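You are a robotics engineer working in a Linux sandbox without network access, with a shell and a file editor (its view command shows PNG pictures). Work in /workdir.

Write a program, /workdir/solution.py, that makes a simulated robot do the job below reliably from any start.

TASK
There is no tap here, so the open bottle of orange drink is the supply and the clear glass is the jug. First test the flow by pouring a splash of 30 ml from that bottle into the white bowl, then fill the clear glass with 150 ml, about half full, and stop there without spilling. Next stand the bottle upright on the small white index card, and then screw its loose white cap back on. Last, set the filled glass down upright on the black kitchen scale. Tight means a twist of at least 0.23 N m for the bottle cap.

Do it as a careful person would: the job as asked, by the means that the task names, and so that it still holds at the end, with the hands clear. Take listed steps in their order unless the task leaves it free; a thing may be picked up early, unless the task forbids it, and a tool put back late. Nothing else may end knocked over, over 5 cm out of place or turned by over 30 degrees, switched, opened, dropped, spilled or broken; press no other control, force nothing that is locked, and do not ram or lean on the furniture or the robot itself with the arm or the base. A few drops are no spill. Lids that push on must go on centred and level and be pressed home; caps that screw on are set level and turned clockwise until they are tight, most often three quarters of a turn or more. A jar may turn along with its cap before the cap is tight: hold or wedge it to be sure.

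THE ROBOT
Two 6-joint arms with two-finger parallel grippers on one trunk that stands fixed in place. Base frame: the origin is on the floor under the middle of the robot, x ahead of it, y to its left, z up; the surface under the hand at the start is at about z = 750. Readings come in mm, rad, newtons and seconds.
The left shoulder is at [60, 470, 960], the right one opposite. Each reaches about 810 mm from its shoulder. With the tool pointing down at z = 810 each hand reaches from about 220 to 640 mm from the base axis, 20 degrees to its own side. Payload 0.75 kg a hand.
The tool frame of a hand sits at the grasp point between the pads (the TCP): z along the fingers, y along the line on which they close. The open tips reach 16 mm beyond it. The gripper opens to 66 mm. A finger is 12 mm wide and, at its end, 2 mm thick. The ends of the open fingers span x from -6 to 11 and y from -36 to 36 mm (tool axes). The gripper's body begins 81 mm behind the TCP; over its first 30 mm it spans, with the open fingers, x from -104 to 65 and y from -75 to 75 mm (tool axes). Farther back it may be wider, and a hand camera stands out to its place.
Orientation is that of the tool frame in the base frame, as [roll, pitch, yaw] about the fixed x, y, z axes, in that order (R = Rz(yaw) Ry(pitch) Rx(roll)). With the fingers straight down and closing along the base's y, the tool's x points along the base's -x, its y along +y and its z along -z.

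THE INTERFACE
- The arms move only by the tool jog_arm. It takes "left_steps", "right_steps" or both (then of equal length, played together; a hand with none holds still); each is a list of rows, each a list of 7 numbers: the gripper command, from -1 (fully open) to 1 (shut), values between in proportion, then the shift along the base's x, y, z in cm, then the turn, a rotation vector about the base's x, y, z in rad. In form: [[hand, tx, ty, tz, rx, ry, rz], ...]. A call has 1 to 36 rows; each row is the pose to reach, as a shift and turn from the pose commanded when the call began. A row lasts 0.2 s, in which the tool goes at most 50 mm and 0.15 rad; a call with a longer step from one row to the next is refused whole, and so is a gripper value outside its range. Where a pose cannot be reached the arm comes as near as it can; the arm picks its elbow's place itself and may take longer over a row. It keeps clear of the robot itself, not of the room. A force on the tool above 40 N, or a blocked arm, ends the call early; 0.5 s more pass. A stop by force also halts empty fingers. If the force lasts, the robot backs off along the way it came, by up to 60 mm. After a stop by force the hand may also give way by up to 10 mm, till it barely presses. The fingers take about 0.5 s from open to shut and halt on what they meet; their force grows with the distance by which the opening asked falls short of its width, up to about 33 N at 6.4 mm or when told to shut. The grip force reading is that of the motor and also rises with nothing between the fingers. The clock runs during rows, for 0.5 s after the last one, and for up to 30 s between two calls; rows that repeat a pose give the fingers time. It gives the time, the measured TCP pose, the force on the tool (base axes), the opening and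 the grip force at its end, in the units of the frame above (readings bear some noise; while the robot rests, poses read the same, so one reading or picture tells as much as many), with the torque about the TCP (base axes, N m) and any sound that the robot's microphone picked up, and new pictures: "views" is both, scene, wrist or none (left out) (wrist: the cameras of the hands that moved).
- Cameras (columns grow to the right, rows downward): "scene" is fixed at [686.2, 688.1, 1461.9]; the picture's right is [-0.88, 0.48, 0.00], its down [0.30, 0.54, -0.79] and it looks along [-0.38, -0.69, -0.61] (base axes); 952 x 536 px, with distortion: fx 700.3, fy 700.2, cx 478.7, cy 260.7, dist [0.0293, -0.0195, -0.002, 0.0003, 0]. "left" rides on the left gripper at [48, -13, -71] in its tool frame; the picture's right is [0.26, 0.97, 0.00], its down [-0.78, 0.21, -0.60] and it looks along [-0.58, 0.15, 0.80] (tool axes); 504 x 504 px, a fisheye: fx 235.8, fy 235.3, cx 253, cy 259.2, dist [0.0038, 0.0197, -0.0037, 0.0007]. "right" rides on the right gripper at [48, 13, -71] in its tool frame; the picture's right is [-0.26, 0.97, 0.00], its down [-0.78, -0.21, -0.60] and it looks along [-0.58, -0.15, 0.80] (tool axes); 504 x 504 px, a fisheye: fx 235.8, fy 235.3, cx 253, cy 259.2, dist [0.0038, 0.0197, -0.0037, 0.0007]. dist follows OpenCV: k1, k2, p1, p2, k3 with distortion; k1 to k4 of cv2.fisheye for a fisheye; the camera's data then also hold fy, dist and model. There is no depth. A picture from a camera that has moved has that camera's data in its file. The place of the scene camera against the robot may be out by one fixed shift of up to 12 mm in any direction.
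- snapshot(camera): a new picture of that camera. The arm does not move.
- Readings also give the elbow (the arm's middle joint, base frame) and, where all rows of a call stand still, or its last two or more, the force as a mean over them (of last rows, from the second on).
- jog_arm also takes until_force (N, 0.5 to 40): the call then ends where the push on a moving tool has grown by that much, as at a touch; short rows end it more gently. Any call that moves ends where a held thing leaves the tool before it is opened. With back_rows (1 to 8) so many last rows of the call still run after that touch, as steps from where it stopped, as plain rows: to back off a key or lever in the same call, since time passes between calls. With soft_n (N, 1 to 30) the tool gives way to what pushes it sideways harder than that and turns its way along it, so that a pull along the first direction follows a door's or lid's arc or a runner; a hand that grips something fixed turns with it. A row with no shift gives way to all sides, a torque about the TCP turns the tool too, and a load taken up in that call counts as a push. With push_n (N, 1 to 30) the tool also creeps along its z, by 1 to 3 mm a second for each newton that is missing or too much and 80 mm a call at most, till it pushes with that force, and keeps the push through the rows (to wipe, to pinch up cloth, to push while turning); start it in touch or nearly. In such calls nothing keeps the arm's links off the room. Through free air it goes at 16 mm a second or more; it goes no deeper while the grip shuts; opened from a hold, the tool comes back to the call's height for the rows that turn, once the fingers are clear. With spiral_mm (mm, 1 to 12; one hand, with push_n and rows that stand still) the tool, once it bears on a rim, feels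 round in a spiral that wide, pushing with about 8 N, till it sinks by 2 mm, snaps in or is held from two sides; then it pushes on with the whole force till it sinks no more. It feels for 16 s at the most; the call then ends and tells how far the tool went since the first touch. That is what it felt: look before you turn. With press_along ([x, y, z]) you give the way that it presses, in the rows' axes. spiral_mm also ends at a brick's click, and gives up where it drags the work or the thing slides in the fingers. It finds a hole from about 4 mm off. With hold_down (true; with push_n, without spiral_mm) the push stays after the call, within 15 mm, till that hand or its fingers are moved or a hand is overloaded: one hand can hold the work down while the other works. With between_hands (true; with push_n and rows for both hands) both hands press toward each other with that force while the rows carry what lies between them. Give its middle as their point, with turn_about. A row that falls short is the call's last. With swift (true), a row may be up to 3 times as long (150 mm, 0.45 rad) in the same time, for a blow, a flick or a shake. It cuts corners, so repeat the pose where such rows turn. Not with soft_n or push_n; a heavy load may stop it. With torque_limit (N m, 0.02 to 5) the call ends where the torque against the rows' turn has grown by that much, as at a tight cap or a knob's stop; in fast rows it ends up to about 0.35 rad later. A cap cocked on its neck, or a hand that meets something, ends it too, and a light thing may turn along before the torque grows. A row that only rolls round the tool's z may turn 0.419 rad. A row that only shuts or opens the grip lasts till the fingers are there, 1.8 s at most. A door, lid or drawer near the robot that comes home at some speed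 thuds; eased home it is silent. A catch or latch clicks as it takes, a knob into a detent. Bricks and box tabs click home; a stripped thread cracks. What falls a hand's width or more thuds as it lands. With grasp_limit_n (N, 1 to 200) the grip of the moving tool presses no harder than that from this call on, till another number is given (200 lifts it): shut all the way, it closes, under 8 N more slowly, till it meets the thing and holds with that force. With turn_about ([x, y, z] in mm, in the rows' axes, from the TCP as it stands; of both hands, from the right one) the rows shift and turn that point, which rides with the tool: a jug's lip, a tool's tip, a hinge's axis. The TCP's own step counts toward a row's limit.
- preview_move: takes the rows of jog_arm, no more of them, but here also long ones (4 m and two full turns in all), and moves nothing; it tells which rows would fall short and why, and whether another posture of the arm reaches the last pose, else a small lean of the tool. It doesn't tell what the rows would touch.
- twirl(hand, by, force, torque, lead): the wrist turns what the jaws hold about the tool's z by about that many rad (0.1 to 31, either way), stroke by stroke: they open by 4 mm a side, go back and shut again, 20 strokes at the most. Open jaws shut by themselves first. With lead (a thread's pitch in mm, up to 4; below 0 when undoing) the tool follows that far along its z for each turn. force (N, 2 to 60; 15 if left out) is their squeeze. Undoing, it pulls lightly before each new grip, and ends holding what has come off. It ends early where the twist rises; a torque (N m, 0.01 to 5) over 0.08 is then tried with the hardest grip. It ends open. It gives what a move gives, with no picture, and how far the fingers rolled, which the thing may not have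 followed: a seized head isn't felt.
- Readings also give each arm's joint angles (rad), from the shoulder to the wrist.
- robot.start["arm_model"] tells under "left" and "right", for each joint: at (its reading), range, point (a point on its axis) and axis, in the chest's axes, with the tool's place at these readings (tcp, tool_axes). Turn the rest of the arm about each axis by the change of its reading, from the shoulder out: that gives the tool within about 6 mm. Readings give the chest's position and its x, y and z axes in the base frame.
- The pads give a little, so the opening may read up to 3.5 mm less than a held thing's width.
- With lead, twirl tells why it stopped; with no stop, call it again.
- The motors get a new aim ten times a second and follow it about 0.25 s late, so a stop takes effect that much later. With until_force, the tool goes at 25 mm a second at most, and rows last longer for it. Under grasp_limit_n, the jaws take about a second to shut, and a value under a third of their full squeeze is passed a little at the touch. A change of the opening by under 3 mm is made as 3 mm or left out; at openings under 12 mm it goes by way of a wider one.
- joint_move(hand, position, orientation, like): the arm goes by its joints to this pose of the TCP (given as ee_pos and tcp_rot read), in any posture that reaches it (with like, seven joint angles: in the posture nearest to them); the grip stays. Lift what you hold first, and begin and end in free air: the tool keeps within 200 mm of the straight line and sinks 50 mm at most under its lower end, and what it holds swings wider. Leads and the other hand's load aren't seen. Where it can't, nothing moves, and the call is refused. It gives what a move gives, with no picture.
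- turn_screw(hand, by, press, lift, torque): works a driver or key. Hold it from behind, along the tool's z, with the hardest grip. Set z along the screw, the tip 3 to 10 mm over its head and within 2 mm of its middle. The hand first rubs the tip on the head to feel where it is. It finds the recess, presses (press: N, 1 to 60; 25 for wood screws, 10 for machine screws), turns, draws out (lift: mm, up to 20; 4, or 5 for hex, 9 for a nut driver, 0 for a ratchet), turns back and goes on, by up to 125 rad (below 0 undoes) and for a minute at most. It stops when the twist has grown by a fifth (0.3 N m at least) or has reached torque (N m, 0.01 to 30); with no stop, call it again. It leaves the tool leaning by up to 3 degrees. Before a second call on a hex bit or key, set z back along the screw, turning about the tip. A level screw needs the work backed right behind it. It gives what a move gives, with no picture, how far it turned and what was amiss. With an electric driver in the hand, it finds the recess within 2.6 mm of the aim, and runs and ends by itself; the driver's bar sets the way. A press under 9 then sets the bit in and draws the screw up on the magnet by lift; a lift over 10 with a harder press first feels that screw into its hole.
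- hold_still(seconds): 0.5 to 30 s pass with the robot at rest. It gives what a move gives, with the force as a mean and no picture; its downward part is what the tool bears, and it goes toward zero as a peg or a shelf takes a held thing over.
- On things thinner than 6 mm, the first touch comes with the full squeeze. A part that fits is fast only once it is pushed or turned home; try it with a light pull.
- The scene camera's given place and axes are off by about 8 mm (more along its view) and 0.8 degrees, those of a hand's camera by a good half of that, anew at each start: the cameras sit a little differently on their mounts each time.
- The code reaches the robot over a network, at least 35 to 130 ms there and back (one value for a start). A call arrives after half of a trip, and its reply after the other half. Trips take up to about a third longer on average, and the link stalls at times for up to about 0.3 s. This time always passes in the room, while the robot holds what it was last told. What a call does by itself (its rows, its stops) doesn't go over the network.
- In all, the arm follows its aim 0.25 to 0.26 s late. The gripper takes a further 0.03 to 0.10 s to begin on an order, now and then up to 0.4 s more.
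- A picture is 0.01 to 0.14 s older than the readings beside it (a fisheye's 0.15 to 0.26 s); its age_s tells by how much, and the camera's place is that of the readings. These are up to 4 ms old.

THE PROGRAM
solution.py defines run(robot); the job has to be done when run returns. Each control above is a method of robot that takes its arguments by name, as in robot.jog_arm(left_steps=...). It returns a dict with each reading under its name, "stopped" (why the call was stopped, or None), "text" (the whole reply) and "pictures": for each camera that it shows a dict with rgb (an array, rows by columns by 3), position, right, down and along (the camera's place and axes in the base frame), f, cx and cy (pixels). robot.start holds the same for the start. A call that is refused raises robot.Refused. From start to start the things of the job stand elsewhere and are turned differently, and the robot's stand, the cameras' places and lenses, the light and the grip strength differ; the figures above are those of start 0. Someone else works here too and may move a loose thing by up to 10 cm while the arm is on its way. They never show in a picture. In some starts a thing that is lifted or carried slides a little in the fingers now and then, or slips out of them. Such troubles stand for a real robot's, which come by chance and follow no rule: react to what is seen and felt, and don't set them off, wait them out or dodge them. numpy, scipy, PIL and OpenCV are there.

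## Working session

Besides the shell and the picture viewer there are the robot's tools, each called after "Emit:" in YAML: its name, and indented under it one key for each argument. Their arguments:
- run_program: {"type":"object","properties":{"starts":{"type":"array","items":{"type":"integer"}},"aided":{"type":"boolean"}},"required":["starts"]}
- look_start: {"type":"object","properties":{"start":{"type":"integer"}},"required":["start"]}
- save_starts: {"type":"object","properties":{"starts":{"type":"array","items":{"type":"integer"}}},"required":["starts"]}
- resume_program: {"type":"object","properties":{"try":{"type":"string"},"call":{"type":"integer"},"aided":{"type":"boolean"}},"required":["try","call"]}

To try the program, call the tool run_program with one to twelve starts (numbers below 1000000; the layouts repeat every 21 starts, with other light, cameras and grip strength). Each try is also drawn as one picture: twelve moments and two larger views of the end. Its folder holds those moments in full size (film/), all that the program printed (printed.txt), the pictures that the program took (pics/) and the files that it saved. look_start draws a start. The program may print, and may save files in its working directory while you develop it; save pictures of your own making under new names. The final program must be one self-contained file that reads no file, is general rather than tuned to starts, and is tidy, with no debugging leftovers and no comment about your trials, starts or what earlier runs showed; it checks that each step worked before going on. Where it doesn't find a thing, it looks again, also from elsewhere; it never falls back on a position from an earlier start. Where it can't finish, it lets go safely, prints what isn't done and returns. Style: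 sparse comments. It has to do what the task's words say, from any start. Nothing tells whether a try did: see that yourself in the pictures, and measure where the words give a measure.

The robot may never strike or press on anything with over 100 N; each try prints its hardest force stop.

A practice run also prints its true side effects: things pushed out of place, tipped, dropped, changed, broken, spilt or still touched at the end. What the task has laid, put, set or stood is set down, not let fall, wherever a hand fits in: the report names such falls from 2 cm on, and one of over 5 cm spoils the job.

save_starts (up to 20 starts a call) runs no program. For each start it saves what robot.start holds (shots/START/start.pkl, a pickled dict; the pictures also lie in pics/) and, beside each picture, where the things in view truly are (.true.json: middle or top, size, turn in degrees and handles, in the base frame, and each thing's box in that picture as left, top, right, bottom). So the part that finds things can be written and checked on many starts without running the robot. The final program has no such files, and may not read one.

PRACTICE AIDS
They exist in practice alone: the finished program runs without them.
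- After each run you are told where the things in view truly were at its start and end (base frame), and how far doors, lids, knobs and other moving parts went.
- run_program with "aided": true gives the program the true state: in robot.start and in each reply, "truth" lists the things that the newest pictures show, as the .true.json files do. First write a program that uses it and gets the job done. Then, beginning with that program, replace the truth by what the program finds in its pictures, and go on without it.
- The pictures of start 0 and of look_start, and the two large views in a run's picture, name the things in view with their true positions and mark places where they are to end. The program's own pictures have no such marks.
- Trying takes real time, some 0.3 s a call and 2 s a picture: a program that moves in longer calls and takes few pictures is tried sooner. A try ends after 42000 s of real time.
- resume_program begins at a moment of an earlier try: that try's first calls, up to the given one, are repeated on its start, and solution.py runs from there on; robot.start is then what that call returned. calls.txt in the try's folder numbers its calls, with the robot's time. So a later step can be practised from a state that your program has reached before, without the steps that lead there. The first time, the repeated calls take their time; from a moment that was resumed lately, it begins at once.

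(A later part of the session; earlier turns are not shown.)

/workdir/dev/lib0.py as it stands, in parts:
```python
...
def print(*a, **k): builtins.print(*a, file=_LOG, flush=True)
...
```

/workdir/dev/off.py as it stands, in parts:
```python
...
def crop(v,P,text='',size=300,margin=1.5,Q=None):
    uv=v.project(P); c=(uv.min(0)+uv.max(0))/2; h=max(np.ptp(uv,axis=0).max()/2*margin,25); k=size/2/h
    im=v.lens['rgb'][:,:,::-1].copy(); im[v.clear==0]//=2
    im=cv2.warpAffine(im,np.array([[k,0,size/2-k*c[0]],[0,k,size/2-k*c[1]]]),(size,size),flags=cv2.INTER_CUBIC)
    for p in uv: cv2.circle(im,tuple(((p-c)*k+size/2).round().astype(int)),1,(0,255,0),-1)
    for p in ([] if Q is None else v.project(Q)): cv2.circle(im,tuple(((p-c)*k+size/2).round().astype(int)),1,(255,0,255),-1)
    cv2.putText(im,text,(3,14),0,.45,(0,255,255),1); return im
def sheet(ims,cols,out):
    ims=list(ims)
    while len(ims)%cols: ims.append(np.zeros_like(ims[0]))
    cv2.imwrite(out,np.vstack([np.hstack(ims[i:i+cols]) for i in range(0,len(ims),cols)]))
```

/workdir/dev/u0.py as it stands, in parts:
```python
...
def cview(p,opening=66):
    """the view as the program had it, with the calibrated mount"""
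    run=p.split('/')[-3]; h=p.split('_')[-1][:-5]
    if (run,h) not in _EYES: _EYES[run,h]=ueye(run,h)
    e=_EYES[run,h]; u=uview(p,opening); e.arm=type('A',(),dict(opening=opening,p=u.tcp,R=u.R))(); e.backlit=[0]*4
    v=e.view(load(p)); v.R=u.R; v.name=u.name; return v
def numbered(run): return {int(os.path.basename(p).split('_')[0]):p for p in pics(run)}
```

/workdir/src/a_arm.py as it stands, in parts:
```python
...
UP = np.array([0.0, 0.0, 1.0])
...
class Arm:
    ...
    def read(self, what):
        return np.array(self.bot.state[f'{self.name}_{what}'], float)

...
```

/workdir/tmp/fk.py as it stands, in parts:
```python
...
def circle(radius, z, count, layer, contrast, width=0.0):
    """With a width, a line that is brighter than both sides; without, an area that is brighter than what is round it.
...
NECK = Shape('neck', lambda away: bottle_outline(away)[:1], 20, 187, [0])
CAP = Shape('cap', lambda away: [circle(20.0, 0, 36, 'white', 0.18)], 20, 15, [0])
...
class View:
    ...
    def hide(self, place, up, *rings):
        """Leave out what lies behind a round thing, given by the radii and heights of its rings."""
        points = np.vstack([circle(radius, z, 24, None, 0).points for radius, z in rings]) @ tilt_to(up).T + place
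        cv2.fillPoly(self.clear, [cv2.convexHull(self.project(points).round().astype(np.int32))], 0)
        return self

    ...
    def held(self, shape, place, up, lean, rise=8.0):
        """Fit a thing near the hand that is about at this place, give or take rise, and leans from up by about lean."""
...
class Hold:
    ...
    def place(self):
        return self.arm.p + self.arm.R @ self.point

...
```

View /workdir/view/w3.png

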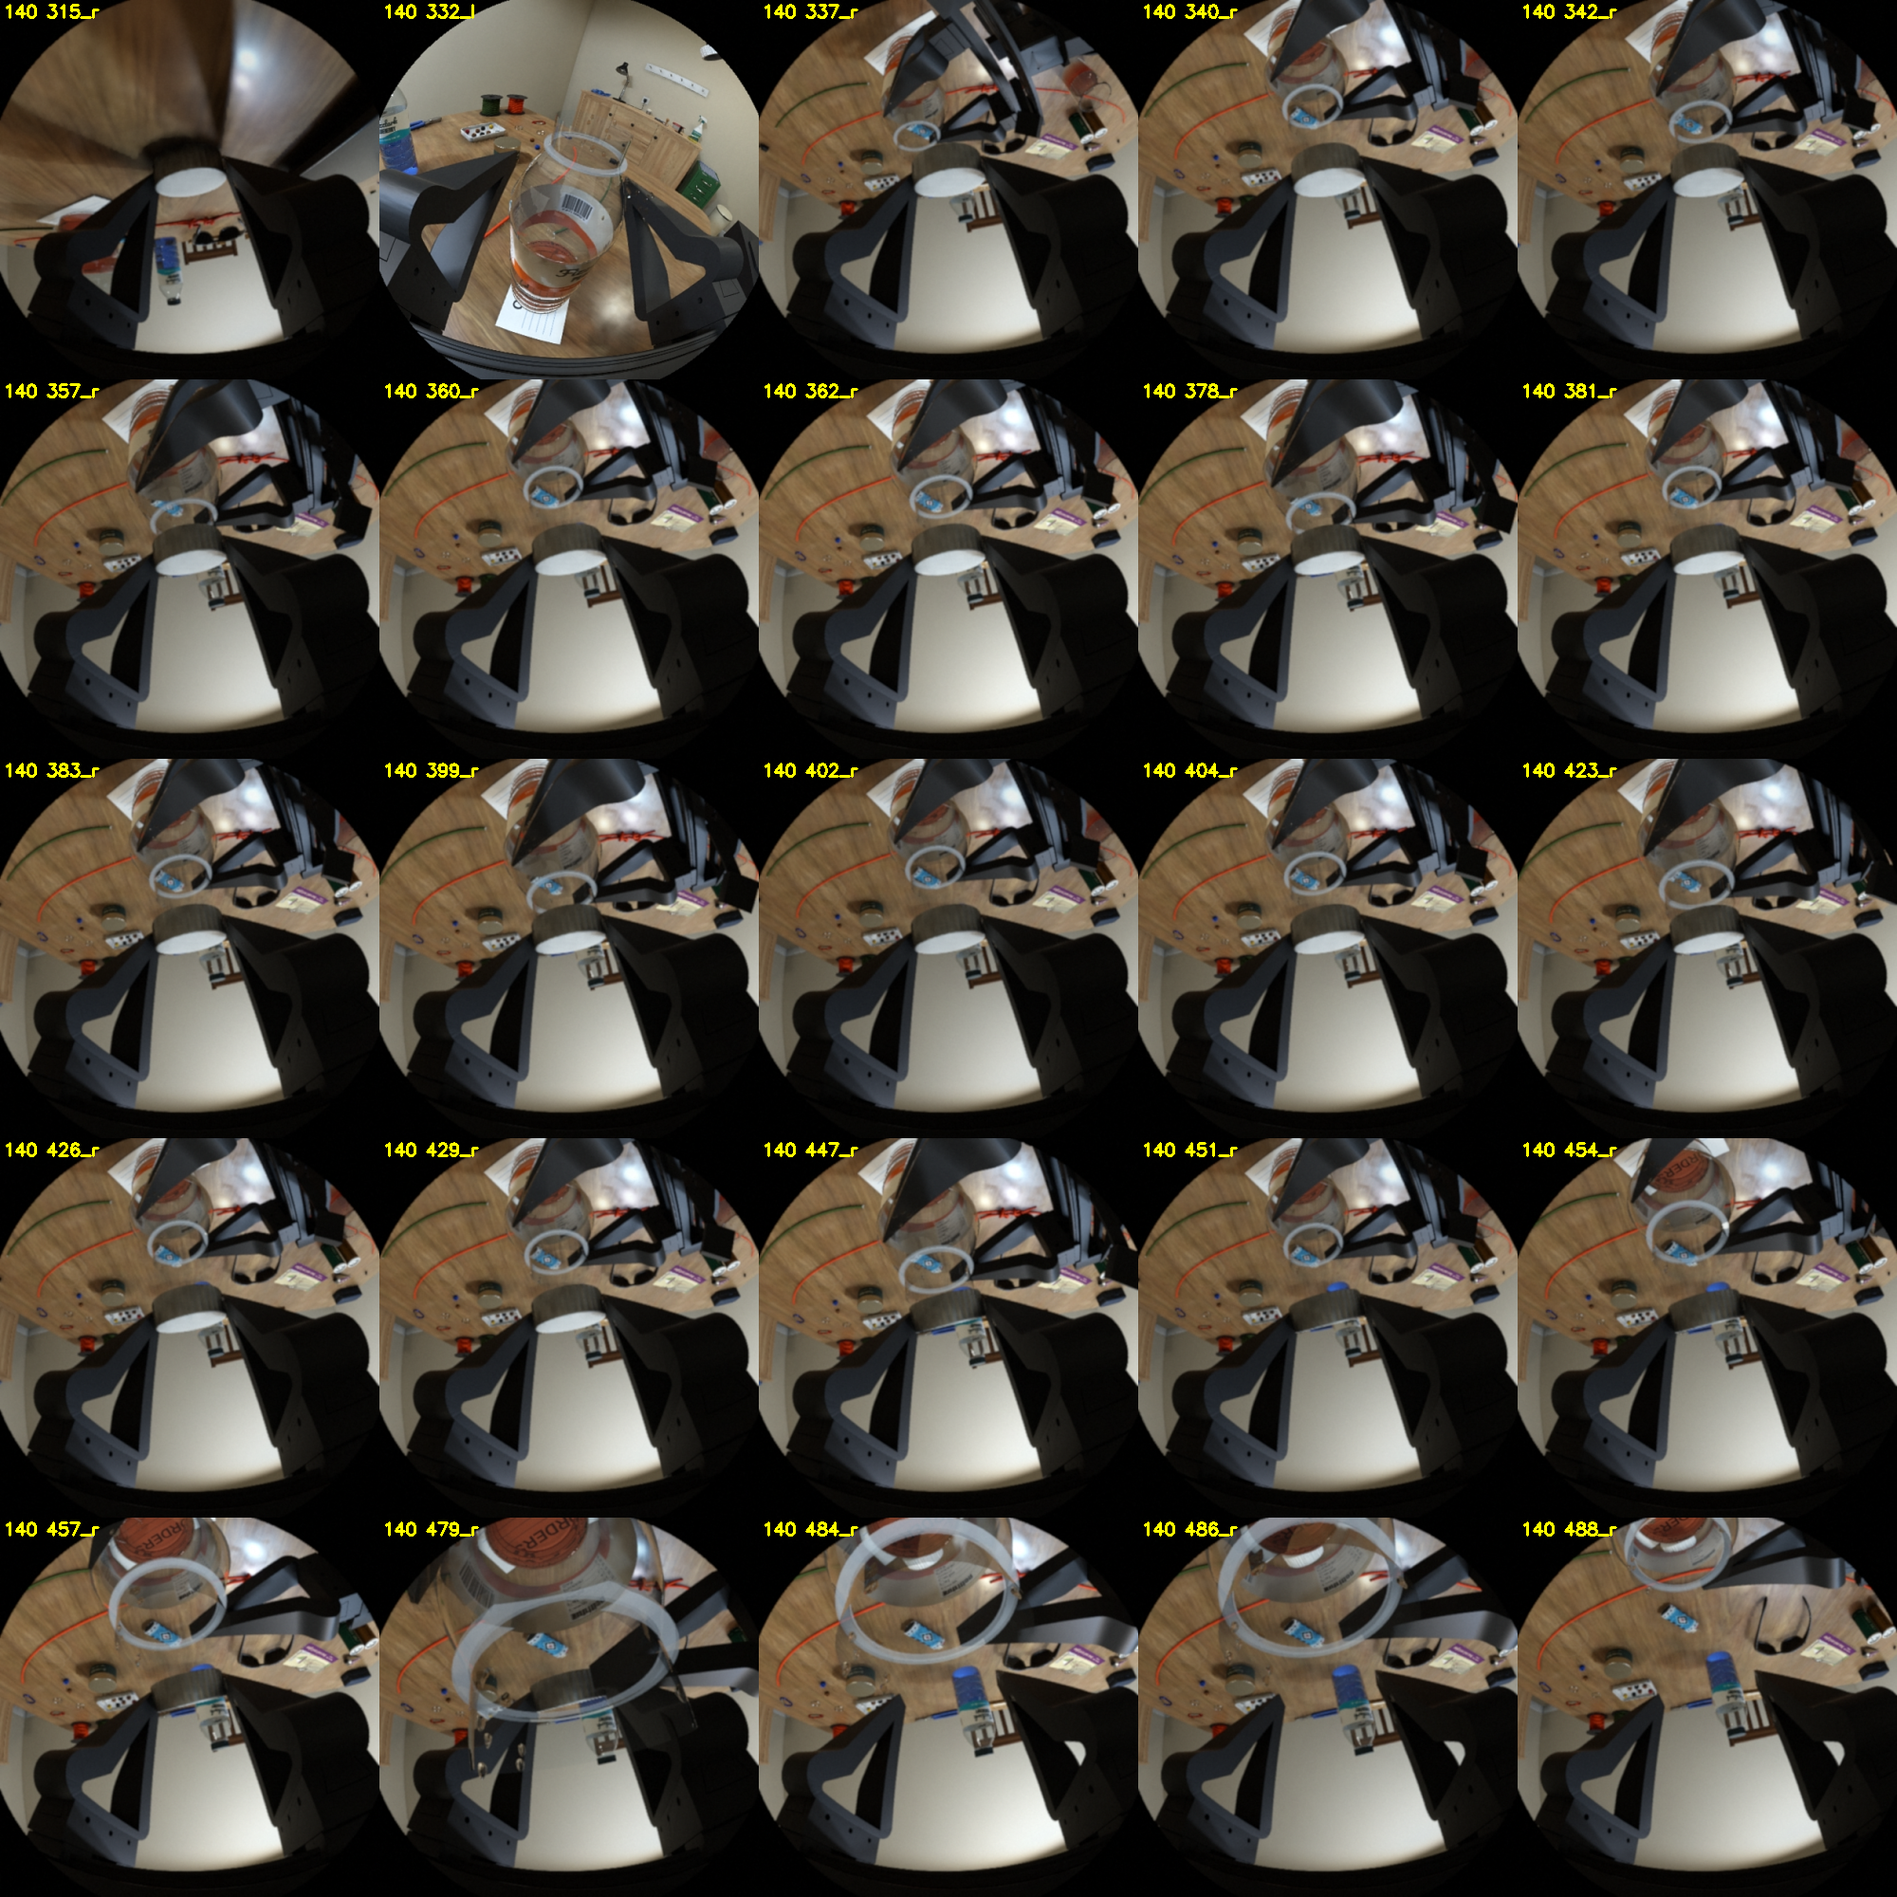

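View /workdir/view/w2.png

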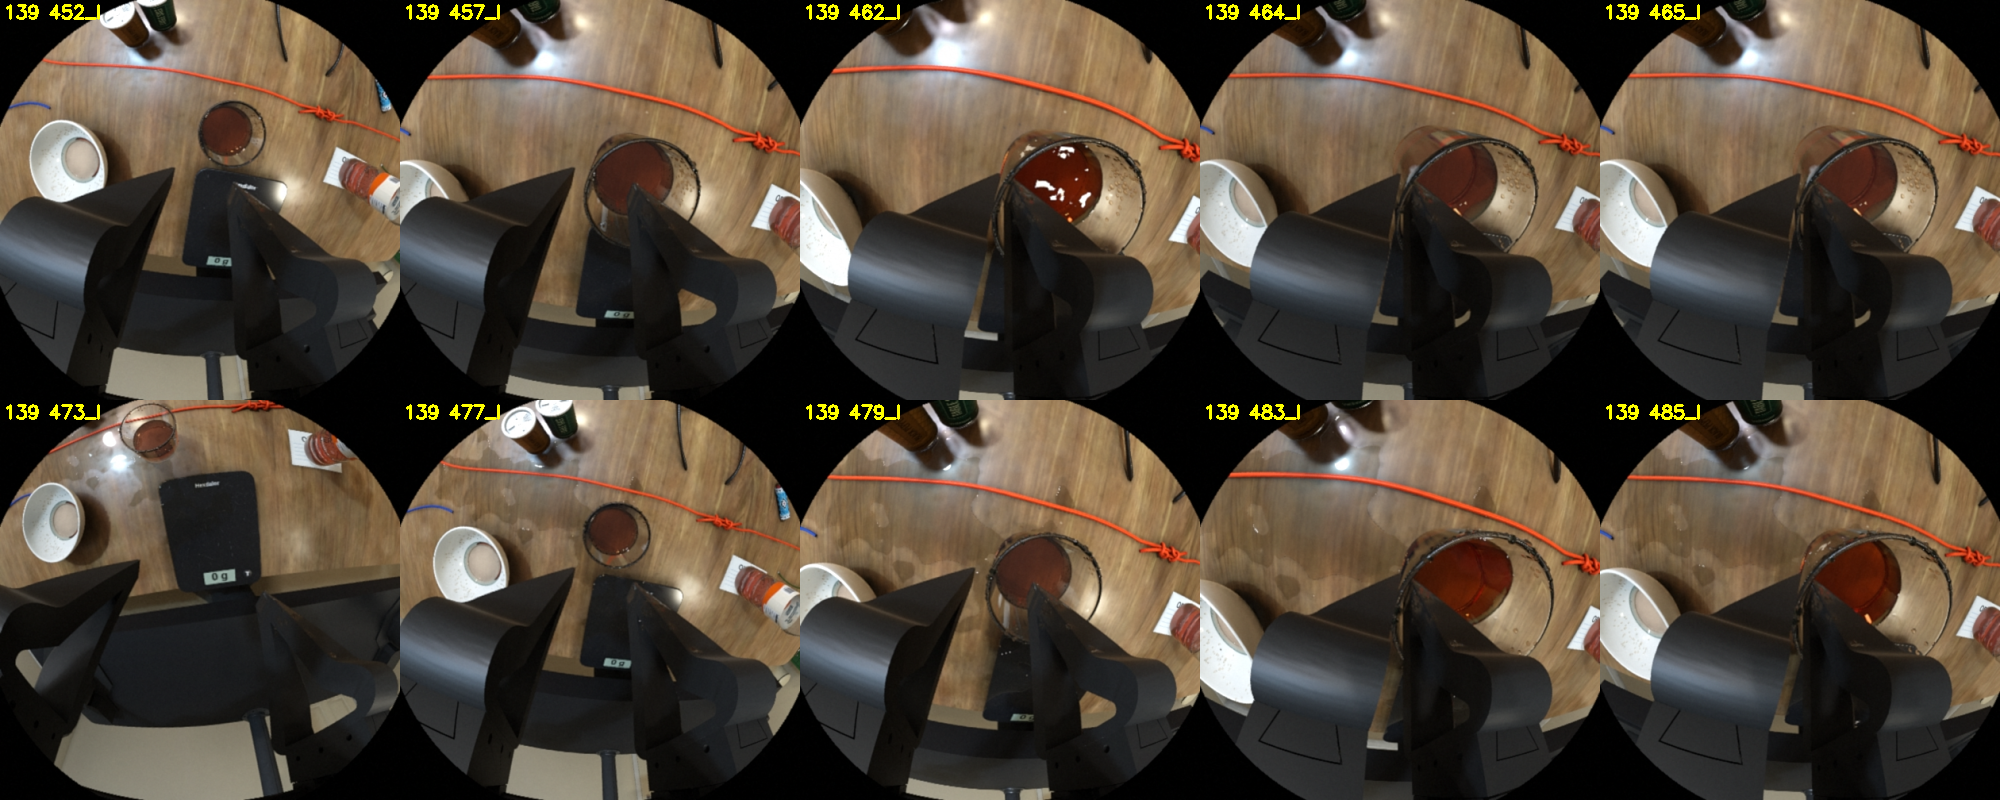

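```bash
cd /workdir; grep -l "for the glass" runs/*/printed.txt; echo; grep -c . /dev/null; for f in $(grep -l "glass" runs/0{29,35,42,47}*/printed.txt); do echo "$f: $(grep -E 'anew|Looking' $f | tr '\n' '|')"; done | grep '|' ; cat dev/off.py; sed -n 1,309p src/b_vision.py
```

```text
runs/042_start132/printed.txt
runs/047_start139/printed.txt

0
runs/029_start106/printed.txt: Gripping anew, as the bottle has slid.|Gripping anew, as the bottle has slid.|Gripping anew, as the bottle has slid.|
runs/029_start109/printed.txt: Looking for the bottle, as the left hand lost what it held.|Gripping anew, as the bottle has slid.|
runs/029_start110/printed.txt: Looking for the bottle, as the left hand lost what it held.|Gripping anew, as the bottle has slid.|Gripping anew, as the bottle has slid.|
runs/029_start111/printed.txt: Gripping anew, as the bottle has slid.|Gripping anew, as the cap did not go onto the neck.|
runs/029_start114/printed.txt: Looking for the bottle, as the left hand lost what it held.|Gripping anew, as the bottle has slid.|Looking for the bottle, as the right hand lost what it held.|
runs/035_start117/printed.txt: Looking for the bottle, as the left hand lost what it held.|
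runs/035_start118/printed.txt: Gripping anew, as the bottle has slid.|Gripping anew, as the bottle has slid.|Gripping anew, as the bottle has slid.|Looking for the bottle, as the left hand lost what it held.|Gripping anew, as the cap did not go onto the neck.|
runs/035_start119/printed.txt: Gripping anew, as the bottle has slid.|
runs/035_start120/printed.txt: Looking for the bottle, as the left hand lost what it held.|Looking for the bottle, as the left hand lost what it held.|
runs/042_start129/printed.txt: Gripping anew, as the cap did not go onto the neck.|Gripping anew, as the cap did not go onto the neck.|
runs/042_start132/printed.txt: Looking for the bottle, as the left hand lost what it held.|Gripping anew, as what the left hand holds has slid.|Looking for the glass, as the left hand lost what it held.|
runs/042_start135/printed.txt: Gripping anew, as the cap did not go onto the neck.|
runs/042_start136/printed.txt: Looking for the bottle, as the left hand lost what it held.|Gripping anew, as the bottle has slid.|Gripping anew, as the cap did not go onto the neck.|
runs/047_start139/printed.txt: Looking for the bottle, as the left hand lost what it held.|Gripping anew, as the bottle has slid.|Looking for the glass, as the left hand lost what it held.|
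runs/047_start140/printed.txt: Gripping anew, as the bottle has slid.|Looking for the cap, as the cap is not on the bottle.|
import sys,pickle,json,glob,numpy as np,cv2
sys.path.insert(0,'/workdir/dev')
exec('\n\n'.join(open(f).read() for f in sorted(glob.glob('/workdir/src/*.py'))))
NAMES = dict(bottle='sports drink bottle', cap='bottle cap', card='index card', bowl='cereal bowl', glass='tumbler', scale='kitchen scale')
class Fake:
    Refused=KeyError
    def __init__(s,n): s.start=pickle.load(open(f'/workdir/shots/{n}/start.pkl','rb'))
def layout(n):
    out={}
    for m in (n,(n+21)%42):
      for f in glob.glob(f'/workdir/shots/{m}/pics/*.true.json'):
        for t in json.load(open(f))['things']:
            for k,v in NAMES.items():
                if t['name']==v and t['centre'][0]<720: out.setdefault(k,np.array(t['centre']+[np.radians(t['yaw'])]))
    return out
def calls(run):
    out=[]
    with open(f'/workdir/runs/{run}/calls.pkl','rb') as f:
        for _ in range(100000):
            try: out.append(pickle.load(f))
            except Exception: break
    return out
def decoded(p): return {**p,'rgb':cv2.imdecode(p['rgb'],1)}
SH=dict(bottle=BOTTLE,bowl=BOWL,glass=GLASS,cap=CAP,card=CARD,scale=SCALE)
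np.set_printoptions(linewidth=200,suppress=True,precision=2)
def views(run):
    """yields (entry, eye, view, bot) for every hand picture of a run"""
    f=Fake.__new__(Fake); n=int(run.split('start')[-1]); import os
    f.start=pickle.load(open(f'/workdir/runs/{run}/start.pkl' if os.path.exists(f'/workdir/runs/{run}/start.pkl') else f'/workdir/shots/{n}/start.pkl','rb'))
    b=Bot(f); eyes={a.name:Eye(a) for a in (b.left,b.right)}
    for i,e in enumerate(calls(run)):
        b.state.update(e); e['i']=i
        for h,p in e['pictures'].items():
            if h in eyes: yield e,eyes[h],eyes[h].view(decoded(p)),b
def tr(e,n):
    t=e['truth'].get(NAMES['bottle' if n=='neck' else n]); return None if t is None else np.array(t['centre'],float)
def posedpts(v,shape,s):
    T=Rotation.align_vectors([s.up],[UP])[0].as_matrix(); yaw=np.arctan2(*(s.place-v.centre)[1::-1]) if shape.yaws is None else s.yaw
    return np.vstack([s.place+e.points@(T@rot_z(yaw)).T for e in shape.outline(span(s.place,v.centre))])
def crop(v,P,text='',size=300,margin=1.5,Q=None):
    uv=v.project(P); c=(uv.min(0)+uv.max(0))/2; h=max(np.ptp(uv,axis=0).max()/2*margin,25); k=size/2/h
    im=v.lens['rgb'][:,:,::-1].copy(); im[v.clear==0]//=2
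    im=cv2.warpAffine(im,np.array([[k,0,size/2-k*c[0]],[0,k,size/2-k*c[1]]]),(size,size),flags=cv2.INTER_CUBIC)
    for p in uv: cv2.circle(im,tuple(((p-c)*k+size/2).round().astype(int)),1,(0,255,0),-1)
    for p in ([] if Q is None else v.project(Q)): cv2.circle(im,tuple(((p-c)*k+size/2).round().astype(int)),1,(255,0,255),-1)
    cv2.putText(im,text,(3,14),0,.45,(0,255,255),1); return im
def sheet(ims,cols,out):
    ims=list(ims)
    while len(ims)%cols: ims.append(np.zeros_like(ims[0]))
    cv2.imwrite(out,np.vstack([np.hstack(ims[i:i+cols]) for i in range(0,len(ims),cols)]))
Edge = namedtuple('Edge', 'points tangents layer contrast width')
Shape = namedtuple('Shape', 'name outline size height yaws')
Seen = namedtuple('Seen', 'place up yaw score level')


def circle(radius, z, count, layer, contrast, width=0.0):
    """With a width, a line that is brighter than both sides; without, an area that is brighter than what is round it.

    A negative contrast means darker.
    """
    a = np.pi * (2 * np.arange(count) + 1) / count
    points = np.c_[radius * np.cos(a), radius * np.sin(a), 0 * a + z]
    return Edge(points, np.c_[-np.sin(a), np.cos(a), 0 * a], layer, contrast, width)


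def strokes(ends, count, layer, contrast):
    """Straight edges, each given by its two ends, with the area on their left."""
    u = (np.arange(count)[:, None] + 0.5) / count
    ends = np.array(ends, float)
    points = [a + (b - a) * u for a, b in ends]
    tangents = [(b - a) / np.linalg.norm(b - a) + 0 * u for a, b in ends]
    return Edge(np.vstack(points), np.vstack(tangents), layer, contrast, 0.0)


def rectangle(x, y, corner, count, layer, contrast):
    a, b = x - corner, y - corner
    ends = [[(x, -b, 0), (x, b, 0)], [(a, y, 0), (-a, y, 0)], [(-x, b, 0), (-x, -b, 0)], [(-a, -y, 0), (a, -y, 0)]]
    return strokes(ends, count, layer, contrast)


def flanks(radius, low, high, away, count, layer, contrast):
    """The two sides of an upright cylinder, seen from so far along -x."""
    x = -radius * min(radius / away, 0.9)
    y = np.sqrt(radius ** 2 - x ** 2)
    return strokes([[(x, -y, low), (x, -y, high)], [(x, y, high), (x, y, low)]], count, layer, contrast)


def bottle_outline(away):
    """The pale ring on the neck, the label's upper edge, its sides, its orange band and the drink near the foot."""
    return [circle(19.4, 0, 40, 'white', 0.08, 4.0), circle(35, -49.5, 28, 'any', 0.13),
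            flanks(35, -78, -54, away, 4, 'any', 0.13), flanks(35, -99, -87, away, 4, 'drink', 0.12),
            flanks(35, -175, -150, away, 5, 'drink', 0.12)]


def glass_from_side(z, layer, contrast, width):
    """The rim, and the line of the floor or the drink's lower edge."""
    floor = strokes([[(-33.5, 27, z), (-33.5, -27, z)]], 30, layer, contrast)._replace(width=width)
    return GLASS._replace(outline=lambda away: [circle(37.5, 0, 56, 'bright', -0.08, 1.0), floor])


BOTTLE = Shape('bottle', bottle_outline, 18, 187, None)
CAPPED = BOTTLE._replace(outline=lambda away: [circle(20.0, 21.5, 36, 'white', 0.12), *bottle_outline(away)[1:]])
BOTTLE_RINGS = (22, 0), (36, -44), (36, -187)
NECK = Shape('neck', lambda away: bottle_outline(away)[:1], 20, 187, [0])
CAP = Shape('cap', lambda away: [circle(20.0, 0, 36, 'white', 0.18)], 20, 15, [0])
BOWL = Shape('bowl', lambda away: [circle(74.5, 0, 48, 'white', 0.2)], 75, 68, [0])
GLASS = Shape('glass', lambda away: [circle(37.5, 0, 56, 'bright', -0.08, 2.0)], 30, 92, [0])
DRY_GLASS = glass_from_side(-78, 'bright', -0.08, 1.0)
WET_GLASS = glass_from_side(-75, 'drink', 0.12, 0.0)
CARD = Shape('card', lambda away: [rectangle(63.5, 38, 4, 10, 'white', 0.2)], 55, 2, np.arange(20) * np.pi / 20)
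SCALE = Shape('scale', lambda away: [rectangle(85, 110, 22, 12, 'bright', -0.2)], 100, 18, np.arange(20) * np.pi / 20)


class View:
    """One picture of a hand's camera."""

    def __init__(self, picture, centre, axes, tcp=None, hidden=()):
        self.lens, self.centre, self.axes, self.tcp = picture, centre, axes, tcp
        self.rgb = cv2.GaussianBlur(picture['rgb'].astype(np.float32), (0, 0), 0.6)
        red, green, blue = cv2.split(self.rgb)
        self.layers = {'white': self.rgb.min(2) + 8, 'bright': self.rgb.max(2) + 8, 'pale': (blue + 8) / (red + 8),
                       'drink': 0.25 + np.clip((red - green) / (red + green + 16), 0.1, 0.6)}
        rows, columns = red.shape
        self.clear = np.zeros((rows, columns), np.uint8)
        cv2.circle(self.clear, (columns // 2, rows // 2), int(0.495 * columns), 1, -1)
        self.clear[[0, -1]] = self.clear[:, [0, -1]] = 0
        for corners in hidden:
            cv2.fillPoly(self.clear, [self.project(corners).round().astype(np.int32)], 0)
        self.clear = cv2.erode(self.clear, np.ones((5, 5), np.uint8))

    def hide(self, place, up, *rings):
        """Leave out what lies behind a round thing, given by the radii and heights of its rings."""
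        points = np.vstack([circle(radius, z, 24, None, 0).points for radius, z in rings]) @ tilt_to(up).T + place
        cv2.fillPoly(self.clear, [cv2.convexHull(self.project(points).round().astype(np.int32))], 0)
        return self

    def project(self, points):
        x, y, z = np.moveaxis((points - self.centre) @ self.axes, -1, 0)
        radius = np.hypot(x, y) + 1e-9
        angle = np.arctan2(radius, z)
        scale = angle * np.polyval([*self.lens['dist'][::-1], 1], np.minimum(angle, 1.4) ** 2) / radius
        return np.stack([self.lens['cx'] + self.lens['f'] * scale * x, self.lens['cy'] + self.lens['fy'] * scale * y], -1)

    def standing(self, place, up, points):
        """The pixels of points on a thing at this levelled place."""
        return self.project(self.tcp + (place + points - self.tcp) @ tilt_to(up).T)

    def sample(self, layer, pixels):
        flat = pixels.reshape(-1, 2)
        values = map_coordinates(layer, [flat[:, 1], flat[:, 0]], order=int(layer.dtype != np.uint8), mode='nearest')
        return values.reshape(pixels.shape[:-1])

    def whiteness(self, place, radius):
        return np.median(self.sample(self.layers['white'], self.project(place + circle(radius, 0, 36, None, 0).points)))

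    def trace(self, points, tangents):
        """Pixels of an outline's points, and the directions to its area."""
        pixels = self.project(points)
        along = self.project(points + 0.5 * tangents) - pixels
        return pixels, along[..., ::-1] * [1, -1] / np.linalg.norm(along, axis=-1, keepdims=True)

    def gap(self, edge, distance):
        return 1.3 + 0.62 * edge.width * self.lens['f'] / distance

    def response(self, edge, gap, read):
        """1 where the picture shows this edge with its usual contrast; read(layer, k) reads k pixels inward."""
        def contrast(a, b):
            return (a - b) / (a + b) / edge.contrast

        if edge.layer == 'any':
            layers = self.layers['bright'], self.layers['pale']
            value = np.hypot(*(contrast(read(layer, gap), read(layer, -gap)) for layer in layers))
            return np.minimum(value, value ** 0.3)
        layer = self.layers[edge.layer]
        inside, outside = read(layer, gap), read(layer, -gap)
        if not edge.width:
            return contrast(inside, outside)
        middle = sum(read(layer, k * (gap - 1.3)) for k in (-0.7, -0.25, 0.25, 0.7)) / 4
        sides = np.stack([contrast(middle, inside), contrast(middle, outside)])
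        return 0.75 * sides.min(0) + 0.25 * sides.max(0)

    def across(self, edge, pixels, inward, gap):
        return self.response(edge, gap, lambda layer, k: self.sample(layer, pixels + k * inward))

    def candidates(self, shape, near, radius):
        """The likeliest places and turns of a thing that stands on the table; the first two lie close to near."""
        near = at(near, TABLE + shape.height)
        distance = np.linalg.norm(near - self.centre)
        step = max(0.13 * shape.size, 2.2 * distance / self.lens['f'])
        sight = (near - self.centre) / distance
        frame = tilt_to(sight)
        across, depths = np.arange(-radius - 25, radius + 25, step), np.arange(-radius - 25, radius + 25, 0.07 * distance)
        places = near + np.stack(np.meshgrid(across, across, depths), -1).reshape(-1, 3) @ frame.T
        slack = 20 + 0.06 * np.hypot(*(places - self.centre).T[:2])
        places = places[np.abs(places[:, 2] - near[2]) < slack]
        places = places[np.hypot(*(places - near).T[:2]) < radius + 0.04 * distance]
        places = places[np.linalg.norm(places - self.centre, axis=1) > 0.5 * distance]
        if not len(places):
            return []
        facing = np.arctan2(*(places - self.centre).T[1::-1])
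        edges = shape.outline(span(near, self.centre))[:2 if distance < 220 else None]
        maps = [self.edge_maps(edge, distance, int(round(0.6 * step * self.lens['f'] / distance))) for edge in edges]
        best, turns = np.zeros(len(places)), np.zeros(len(places))
        for yaw in [facing] if shape.yaws is None else [np.full(1, yaw) for yaw in shape.yaws]:
            spin, total, seen = Rotation.from_euler('z', yaw).as_matrix().transpose(0, 2, 1), 0.0, 0.0
            for edge, stack in zip(edges, maps):
                pixels, inward = self.trace(places[:, None] + edge.points[::2] @ spin, edge.tangents[::2] @ spin)
                u, v = np.moveaxis(np.clip(pixels.round().astype(int), 0, np.array(self.clear.shape[::-1]) - 1), -1, 0)
                sector = np.round(np.arctan2(inward[..., 1], inward[..., 0]) * len(stack) / (2 * np.pi)).astype(int)
                total = total + (stack[sector % len(stack), v, u] * self.clear[v, u]).sum(1)
                seen = seen + (0.4 + 0.6 * self.clear[v, u]).sum(1)
            turns = np.where(total / seen > best, yaw, turns)
            best = np.maximum(best, total / seen)
        found, pixels = [], self.project(places)
        for within in [35] * 2 + [np.inf] * 6:
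            i = int(np.argmax(best * (np.hypot(*(places - near).T[:2]) < within)))
            if best[i] > 0.2:
                found.append((places[i], turns[i]))
            best[np.linalg.norm(pixels - pixels[i], axis=1) < 0.22 * shape.size * self.lens['f'] / distance] = 0
        return found

    def edge_maps(self, edge, distance, slack):
        gap, kernel, maps = self.gap(edge, distance) + 0.4, np.ones((2 * slack + 1, 2 * slack + 1), np.uint8), []
        for angle in np.arange(16) * np.pi / 8:
            def read(layer, k):
                return cv2.warpAffine(layer, np.c_[np.eye(2), -k * heading(angle)[:2]], layer.shape[::-1],
                                      borderMode=cv2.BORDER_REPLICATE)

            maps.append(cv2.dilate(np.clip(self.response(edge, gap, read), 0, 1), kernel))
        return np.array(maps)

    def settle(self, edges, posed, start, spread, ranges):
        """Fit the numbers that place some edges; posed(numbers, points) gives the points in the base frame."""
        numbers, spread = np.array(start, float), np.array(spread, float)
        points = np.vstack([edge.points for edge in edges])
        for reach in ranges:
            offsets = np.arange(-reach, reach + 0.01, 0.25)
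            targets, normals, strength, visible = [], [], [], []
            for edge in edges:
                here = posed(numbers, edge.points)
                pixels, inward = self.trace(here, posed(numbers, edge.points + edge.tangents) - here)
                gap = self.gap(edge, np.linalg.norm(here - self.centre, axis=1))[:, None, None]
                value = self.across(edge, pixels[:, None] + offsets[:, None] * inward[:, None], inward[:, None], gap)
                pick = np.argmax(value * (1 - 0.3 * (offsets / reach) ** 2), 1)
                targets.append(pixels + offsets[pick, None] * inward)
                normals.append(inward)
                strength.append(np.clip(value[np.arange(len(pick)), pick], 0, 1))
                visible.append(self.sample(self.clear, pixels))
            targets, normals, strength, visible = map(np.concatenate, (targets, normals, strength, visible))

            def misses(trial):
                return ((self.project(posed(trial, points)) - targets) * normals).sum(1)

            for _ in range(4):
                miss = misses(numbers)
                weight = strength * visible / 0.9 / np.sqrt(1 + (miss / (0.25 * reach + 0.3)) ** 2)
                slopes = np.array([(misses(numbers + 1e-4 * row) - miss) * 1e4 for row in np.diag(spread)]).T
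                matrix = np.vstack([slopes * weight[:, None], np.eye(len(spread))])
                numbers -= spread * np.linalg.lstsq(matrix, np.r_[miss * weight, numbers / spread], rcond=None)[0]
        support = strength * visible * (np.abs(misses(numbers)) < 0.8 * ranges[-1])
        return numbers, float(support.sum() / (0.25 + 0.75 * visible).sum())

    def refine(self, shape, place, yaw):
        """Fit a standing thing, allowing for the camera being tilted against its readings."""
        def posed(numbers, points):
            spot = at(place[:2] + numbers[:2], TABLE + shape.height + numbers[2])
            turn = np.arctan2(*(spot - self.centre)[1::-1]) if shape.yaws is None else yaw + numbers[5]
            return self.centre + (points @ rot_z(turn).T + spot - self.centre) @ rot([*numbers[3:5], 0]).T

        size = shape.size * self.lens['f'] / np.linalg.norm(place - self.centre)
        ranges = [round(max(k * size, least)) for k, least in ((0.16, 4), (0.1, 3), (0.05, 2), (0.03, 2))]
        start = [0, 0, place[2] - TABLE - shape.height, 0, 0, 0]
        free = shape.yaws is not None and len(shape.yaws) > 1
        edges = shape.outline(span(place, self.centre))
        numbers, score = self.settle(edges, posed, start, [300, 300, 8, 0.045, 0.045, 1 if free else 1e-3], ranges)
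        found, tilt = posed(numbers, np.zeros((1, 3)))[0], rot([*numbers[3:5], 0])
        distance = np.linalg.norm(found - self.centre)
        odd = (numbers[2] / (18 + 0.04 * distance)) ** 4 + (np.hypot(*numbers[3:5]) / 0.2) ** 4
        odd += (np.linalg.norm(found - place) / (0.4 * distance)) ** 4
        if shape.name == 'cap' and distance > 170:
            inside = np.vstack([k * edges[0].points for k in (0.2, 0.45, 0.7)])
            top = self.sample(self.layers['white'], self.project(posed(numbers, inside)))
            odd += (top.std() / top.mean() / 0.2) ** 4
        return Seen(found, tilt[:, 2], yaw + numbers[5], score / (1 + odd), self.tcp + tilt.T @ (found - self.tcp))

    def find(self, shape, near, radius):
        fits = [self.refine(shape, *candidate) for candidate in self.candidates(shape, near, radius)]
        best = max(fits, key=lambda fit: fit.score + 0.08 * (span(fit.level, near) < 35), default=None)
        return best and self.polish(shape, best, near, radius + 40)

    def polish(self, shape, best, near, radius):
        for shift in np.vstack([np.eye(3), -np.eye(3)]) * 0.25 * shape.size:
            fit = self.refine(shape, best.place + shift, best.yaw)
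            if fit.score > best.score + 0.02 and span(fit.place, near) < radius:
                best = fit
        return best

    def held(self, shape, place, up, lean, rise=8.0):
        """Fit a thing near the hand that is about at this place, give or take rise, and leans from up by about lean."""
        ahead = place - self.centre - up * ((place - self.centre) @ up)
        away = np.linalg.norm(ahead)
        frame = np.stack([ahead / away, np.cross(up, ahead / away), up], 1)

        def posed(numbers, points):
            return place + numbers[:3] + points @ (frame @ rot([*numbers[3:], 0])).T

        fits = [self.settle(shape.outline(away), posed, [*shift, 0, 0], [8, 8, rise, lean, lean], [9, 6, 4, 3, 2])
                for shift in np.vstack([np.zeros(3), 5 * frame.T, -5 * frame.T, -10 * up, -15 * up])]
        numbers, score = max(fits, key=lambda fit: fit[1])
        return Seen(place + numbers[:3], frame @ rot([*numbers[3:], 0])[:, 2], 0.0, score, place + numbers[:3])


class Eye:
    """A hand's camera. It finds its true place on the hand from the outline of the fingers."""

    def __init__(self, arm):
        self.arm = arm
        picture = arm.bot.state['pictures'][arm.name]
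        self.place = arm.R.T @ (np.array(picture['position']) - arm.p)
        self.axes = arm.R.T @ np.array([picture['right'], picture['down'], picture['along']], float).T
        self.given = self.place, self.axes
        self.backlit = [picture['rgb']]

    def finger(self, side, top, inner):
        """The corners of a fingertip, and points so far back along its two outer edges."""
        y = self.arm.opening / 2
        upper, lower = np.array([11, side * (y + 1.25), 16]), np.array([1, side * y, 16])
        return (upper + np.outer(top, [0.193, 0.457 * side, -1]), lower + np.outer(inner, [-0.364, 0.1 * side, -1]))

    def calibrate(self, picture):
        self.backlit.append(picture['rgb'])
        view, ends = View({**picture, 'rgb': np.max(self.backlit, 0)}, *self.given), []
        for side in (-1, 1):
            top, inner = self.finger(side, [2, 24], [36, 2, 0])
            ends += [pair[::-side] for pair in (inner[:2], inner[2] + [[2, 0, 0], [8, 0, 0]], top)]
        edge = strokes(ends, 10, 'bright', -0.25)
        grid = np.arange(-15, 15.1, 1.5)
        shifts = np.stack(np.meshgrid(grid, grid, grid[::2]), -1).reshape(-1, 3)
        pixels, inward = view.trace(edge.points[::2] - shifts[:, None], edge.tangents[::2])
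        shift = shifts[np.argmax(np.clip(view.across(edge, pixels, inward, 2.5), 0, 2).mean(1))]
        numbers, score = view.settle([edge], lambda k, points: view.centre + (points - k[:3] - view.centre) @ rot(k[3:]),
                                     [*shift, 0, 0, 0], [6, 6, 6, 0.005, 0.005, 0.005], [5, 3, 2])
        if score > 0.7:
            self.place, self.axes = view.centre + numbers[:3], rot(numbers[3:]) @ view.axes

    def view(self, picture):
        arm = self.arm
        if len(self.backlit) < 4 and arm.opening > 64:
            self.calibrate(picture)
        p, R, hidden = arm.p, arm.R, []
        for side in (-1, 1):
            top, inner = self.finger(side, np.linspace(80, 0, 9), np.linspace(0, 95, 9))
            hidden.append(p + np.vstack([top, inner, [-10, 150 * side, -80]]) @ R.T)
        return View(picture, p + R @ self.place, R @ self.axes, p, hidden)

    def look(self):
        return self.view(self.arm.bot.call('snapshot', camera=self.arm.name)['pictures'][self.arm.name])
```

```bash
cd /workdir; cat > dev/t100.py <<'EOF'
exec(open('/workdir/dev/u0.py').read())
run='047_start140'; N=numbered(run)
ims=[]
v=cview(N[315],40); 
pt=None
for n in (315,337,340,342,357,360,362,378,381,383,399,402,404,423,426,429,447,451,454):
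    v=cview(N[n],39)
    R=v.R; tcp=v.tcp
    guess=tcp+R@np.array([5,0,10.])+UP*0 if pt is None else tcp+R@pt
    if pt is None:
        best=max((v.held(CAP,tcp+R@np.array([5,0,10.])+UP*d,UP,0.03) for d in (0,5,10)),key=lambda s:s.score)
    else: best=v.held(CAP,guess,UP,0.03)
    free=v.held(CAP,best.place,UP,0.2)
    if pt is None: pt=R.T@(best.place-tcp)
    if n==315: print(n,pt,best.score,np.arcsin(-R[2,2])); continue
    v.hide(best.place,UP,(21,0),(21,-15))
    ring=max((v.held(NECK,best.place-UP*d,UP,0.01,12) for d in (30,45,58)),key=lambda s:s.score)
    ahead=np.cross(R[:,1],UP); d=best.place-ring.place
    print(n,'tcp',tcp.round(1),'pt',(R.T@(best.place-tcp)).round(1),round(best.score,2),'free',round(free.score,2),(R.T@free.up).round(2),'| ring',ring.place.round(1),round(ring.score,2),'cap-ring ahead %.1f side %.1f up %.1f'%(d@ahead,d@R[:,1],d[2]),'pitch %.3f'%np.arcsin(-R[2,2]),'roll %.3f'%R[2,1])
    if n in (342,357,378,399,423,447):
        P=np.vstack([best.place+circle(20,0,36,None,0).points,ring.place+circle(19.4,0,40,None,0).points])
        ims.append(crop(v,P,str(n),600,1.3))
sheet(ims,3,'view/w2.png')
EOF
python3 dev/t100.py
```

```text
315 [2.99 0.64 6.42] 0.9009009009009009 0.9072828945209419
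337 tcp [ 441.7 -170.1 1015.8] pt [2.3 0.6 7.4] 0.86 free 0.86 [-0.58  0.01 -0.81] | ring [ 453.8 -181.4  969.1] 0.53 cap-ring ahead -6.4 side 13.3 up 39.4 pitch 0.916 roll -0.024
340 tcp [ 478.7 -187.9 1007.3] pt [4.  1.2 4.4] 0.87 free 0.87 [-0.59 -0.   -0.81] | ring [ 479.3 -190.4  943.9] 0.97 cap-ring ahead -0.5 side 2.6 up 57.3 pitch 0.903 roll -0.018
342 tcp [ 475.1 -191.4  993.7] pt [2.7 0.4 6.8] 0.89 free 0.89 [-0.58  0.01 -0.81] | ring [ 478.1 -189.5  943.5] 1.0 cap-ring ahead -1.3 side -1.4 up 43.1 pitch 0.906 roll -0.016
357 tcp [ 477.4 -186.8  979.5] pt [1.8 0.6 8. ] 0.88 free 0.89 [-0.64  0.01 -0.77] | ring [ 482.  -186.1  942.5] 0.87 cap-ring ahead -1.0 side 0.4 up 29.6 pitch 0.896 roll -0.017
360 tcp [ 476.4 -187.2 1008.4] pt [2.3 0.8 6.9] 0.85 free 0.85 [-0.64  0.   -0.77] | ring [ 479.8 -189.9  944.3] 0.97 cap-ring ahead -0.0 side 3.3 up 57.2 pitch 0.898 roll -0.016
362 tcp [ 477.  -191.2  996.5] pt [1.1 0.3 9.1] 0.89 free 0.89 [-0.63  0.01 -0.78] | ring [ 478.  -190.1  944.1] 0.97 cap-ring ahead 3.5 side -1.6 up 44.5 pitch 0.907 roll -0.019
378 tcp [ 481.2 -186.2  979.5] pt [1.4 0.4 8.4] 0.9 free 0.88 [-0.67  0.01 -0.74] | ring [ 479.8 -186.6  942.8] 0.9 cap-ring ahead 5.5 side -0.3 up 29.2 pitch 0.899 roll -0.021
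381 tcp [ 476.2 -187.3 1008.5] pt [1.  0.3 9. ] 0.9 free 0.89 [-0.67  0.01 -0.74] | ring [ 479.7 -189.8  943.9] 0.97 cap-ring ahead 2.0 side 2.5 up 57.0 pitch 0.905 roll -0.017
383 tcp [ 476.8 -190.5  996.6] pt [0.7 0.1 9.6] 0.89 free 0.89 [-0.67  0.01 -0.75] | ring [ 478.4 -189.9  943.4] 1.0 cap-ring ahead 3.7 side -0.8 up 45.3 pitch 0.908 roll -0.014
399 tcp [ 481.6 -186.5  979. ] pt [1.1 0.5 8.8] 0.89 free 0.88 [-0.68  0.01 -0.73] | ring [ 479.8 -187.   942.3] 0.9 cap-ring ahead 6.5 side -0.1 up 29.0 pitch 0.896 roll -0.018
402 tcp [ 476.6 -187.8 1008.1] pt [-0.2  0.1 10.8] 0.89 free 0.89 [-0.67  0.01 -0.74] | ring [ 479.2 -189.2  945. ] 0.98 cap-ring ahead 4.6 side 0.9 up 54.7 pitch 0.909 roll -0.020
404 tcp [ 477.  -188.3  999.4] pt [ 0.3  0.3 10. ] 0.89 free 0.89 [-0.67  0.01 -0.74] | ring [ 478.9 -189.9  943.8] 0.95 cap-ring ahead 4.5 side 1.4 up 47.6 pitch 0.898 roll -0.014
423 tcp [ 488.4 -185.2  978.5] pt [-0.1  0.4 10.7] 0.88 free 0.88 [-0.7   0.01 -0.72] | ring [ 479.  -187.5  942.3] 0.93 cap-ring ahead 16.4 side -0.6 up 28.0 pitch 0.890 roll -0.026
426 tcp [ 479.7 -189.9 1007.7] pt [-0.4  0.  11.1] 0.9 free 0.89 [-0.69  0.02 -0.72] | ring [ 479.6 -190.1  943.7] 0.98 cap-ring ahead 7.3 side -0.9 up 55.5 pitch 0.907 roll -0.017
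429 tcp [ 479.9 -187.7  997.4] pt [-0.3  0.  11. ] 0.9 free 0.88 [-0.7   0.02 -0.72] | ring [ 479.7 -189.3  942.7] 0.95 cap-ring ahead 7.7 side 0.5 up 46.4 pitch 0.900 roll -0.018
447 tcp [ 486.2 -183.9  977. ] pt [-5.4  2.  15.2] 0.52 free 0.84 [-0.82  0.02 -0.58] | ring [ 479.  -187.3  942.9] 0.98 cap-ring ahead 21.5 side 2.9 up 25.7 pitch 0.891 roll -0.020
451 tcp [ 477.4 -188.2 1008.7] pt [-6. -1. 11.] 0.39 free 0.7 [-0.82  0.02 -0.57] | ring [ 479.8 -190.2  944.1] 0.97 cap-ring ahead 9.7 side 0.5 up 59.6 pitch 0.905 roll -0.016
454 tcp [ 505.5 -183.2  986.9] pt [-6.7  5.7 13.4] 0.41 free 0.81 [-0.81  0.04 -0.58] | ring [ 520.1 -179.6  905.3] 0.52 cap-ring ahead -1.5 side 4.2 up 75.1 pitch 0.904 roll -0.019
```

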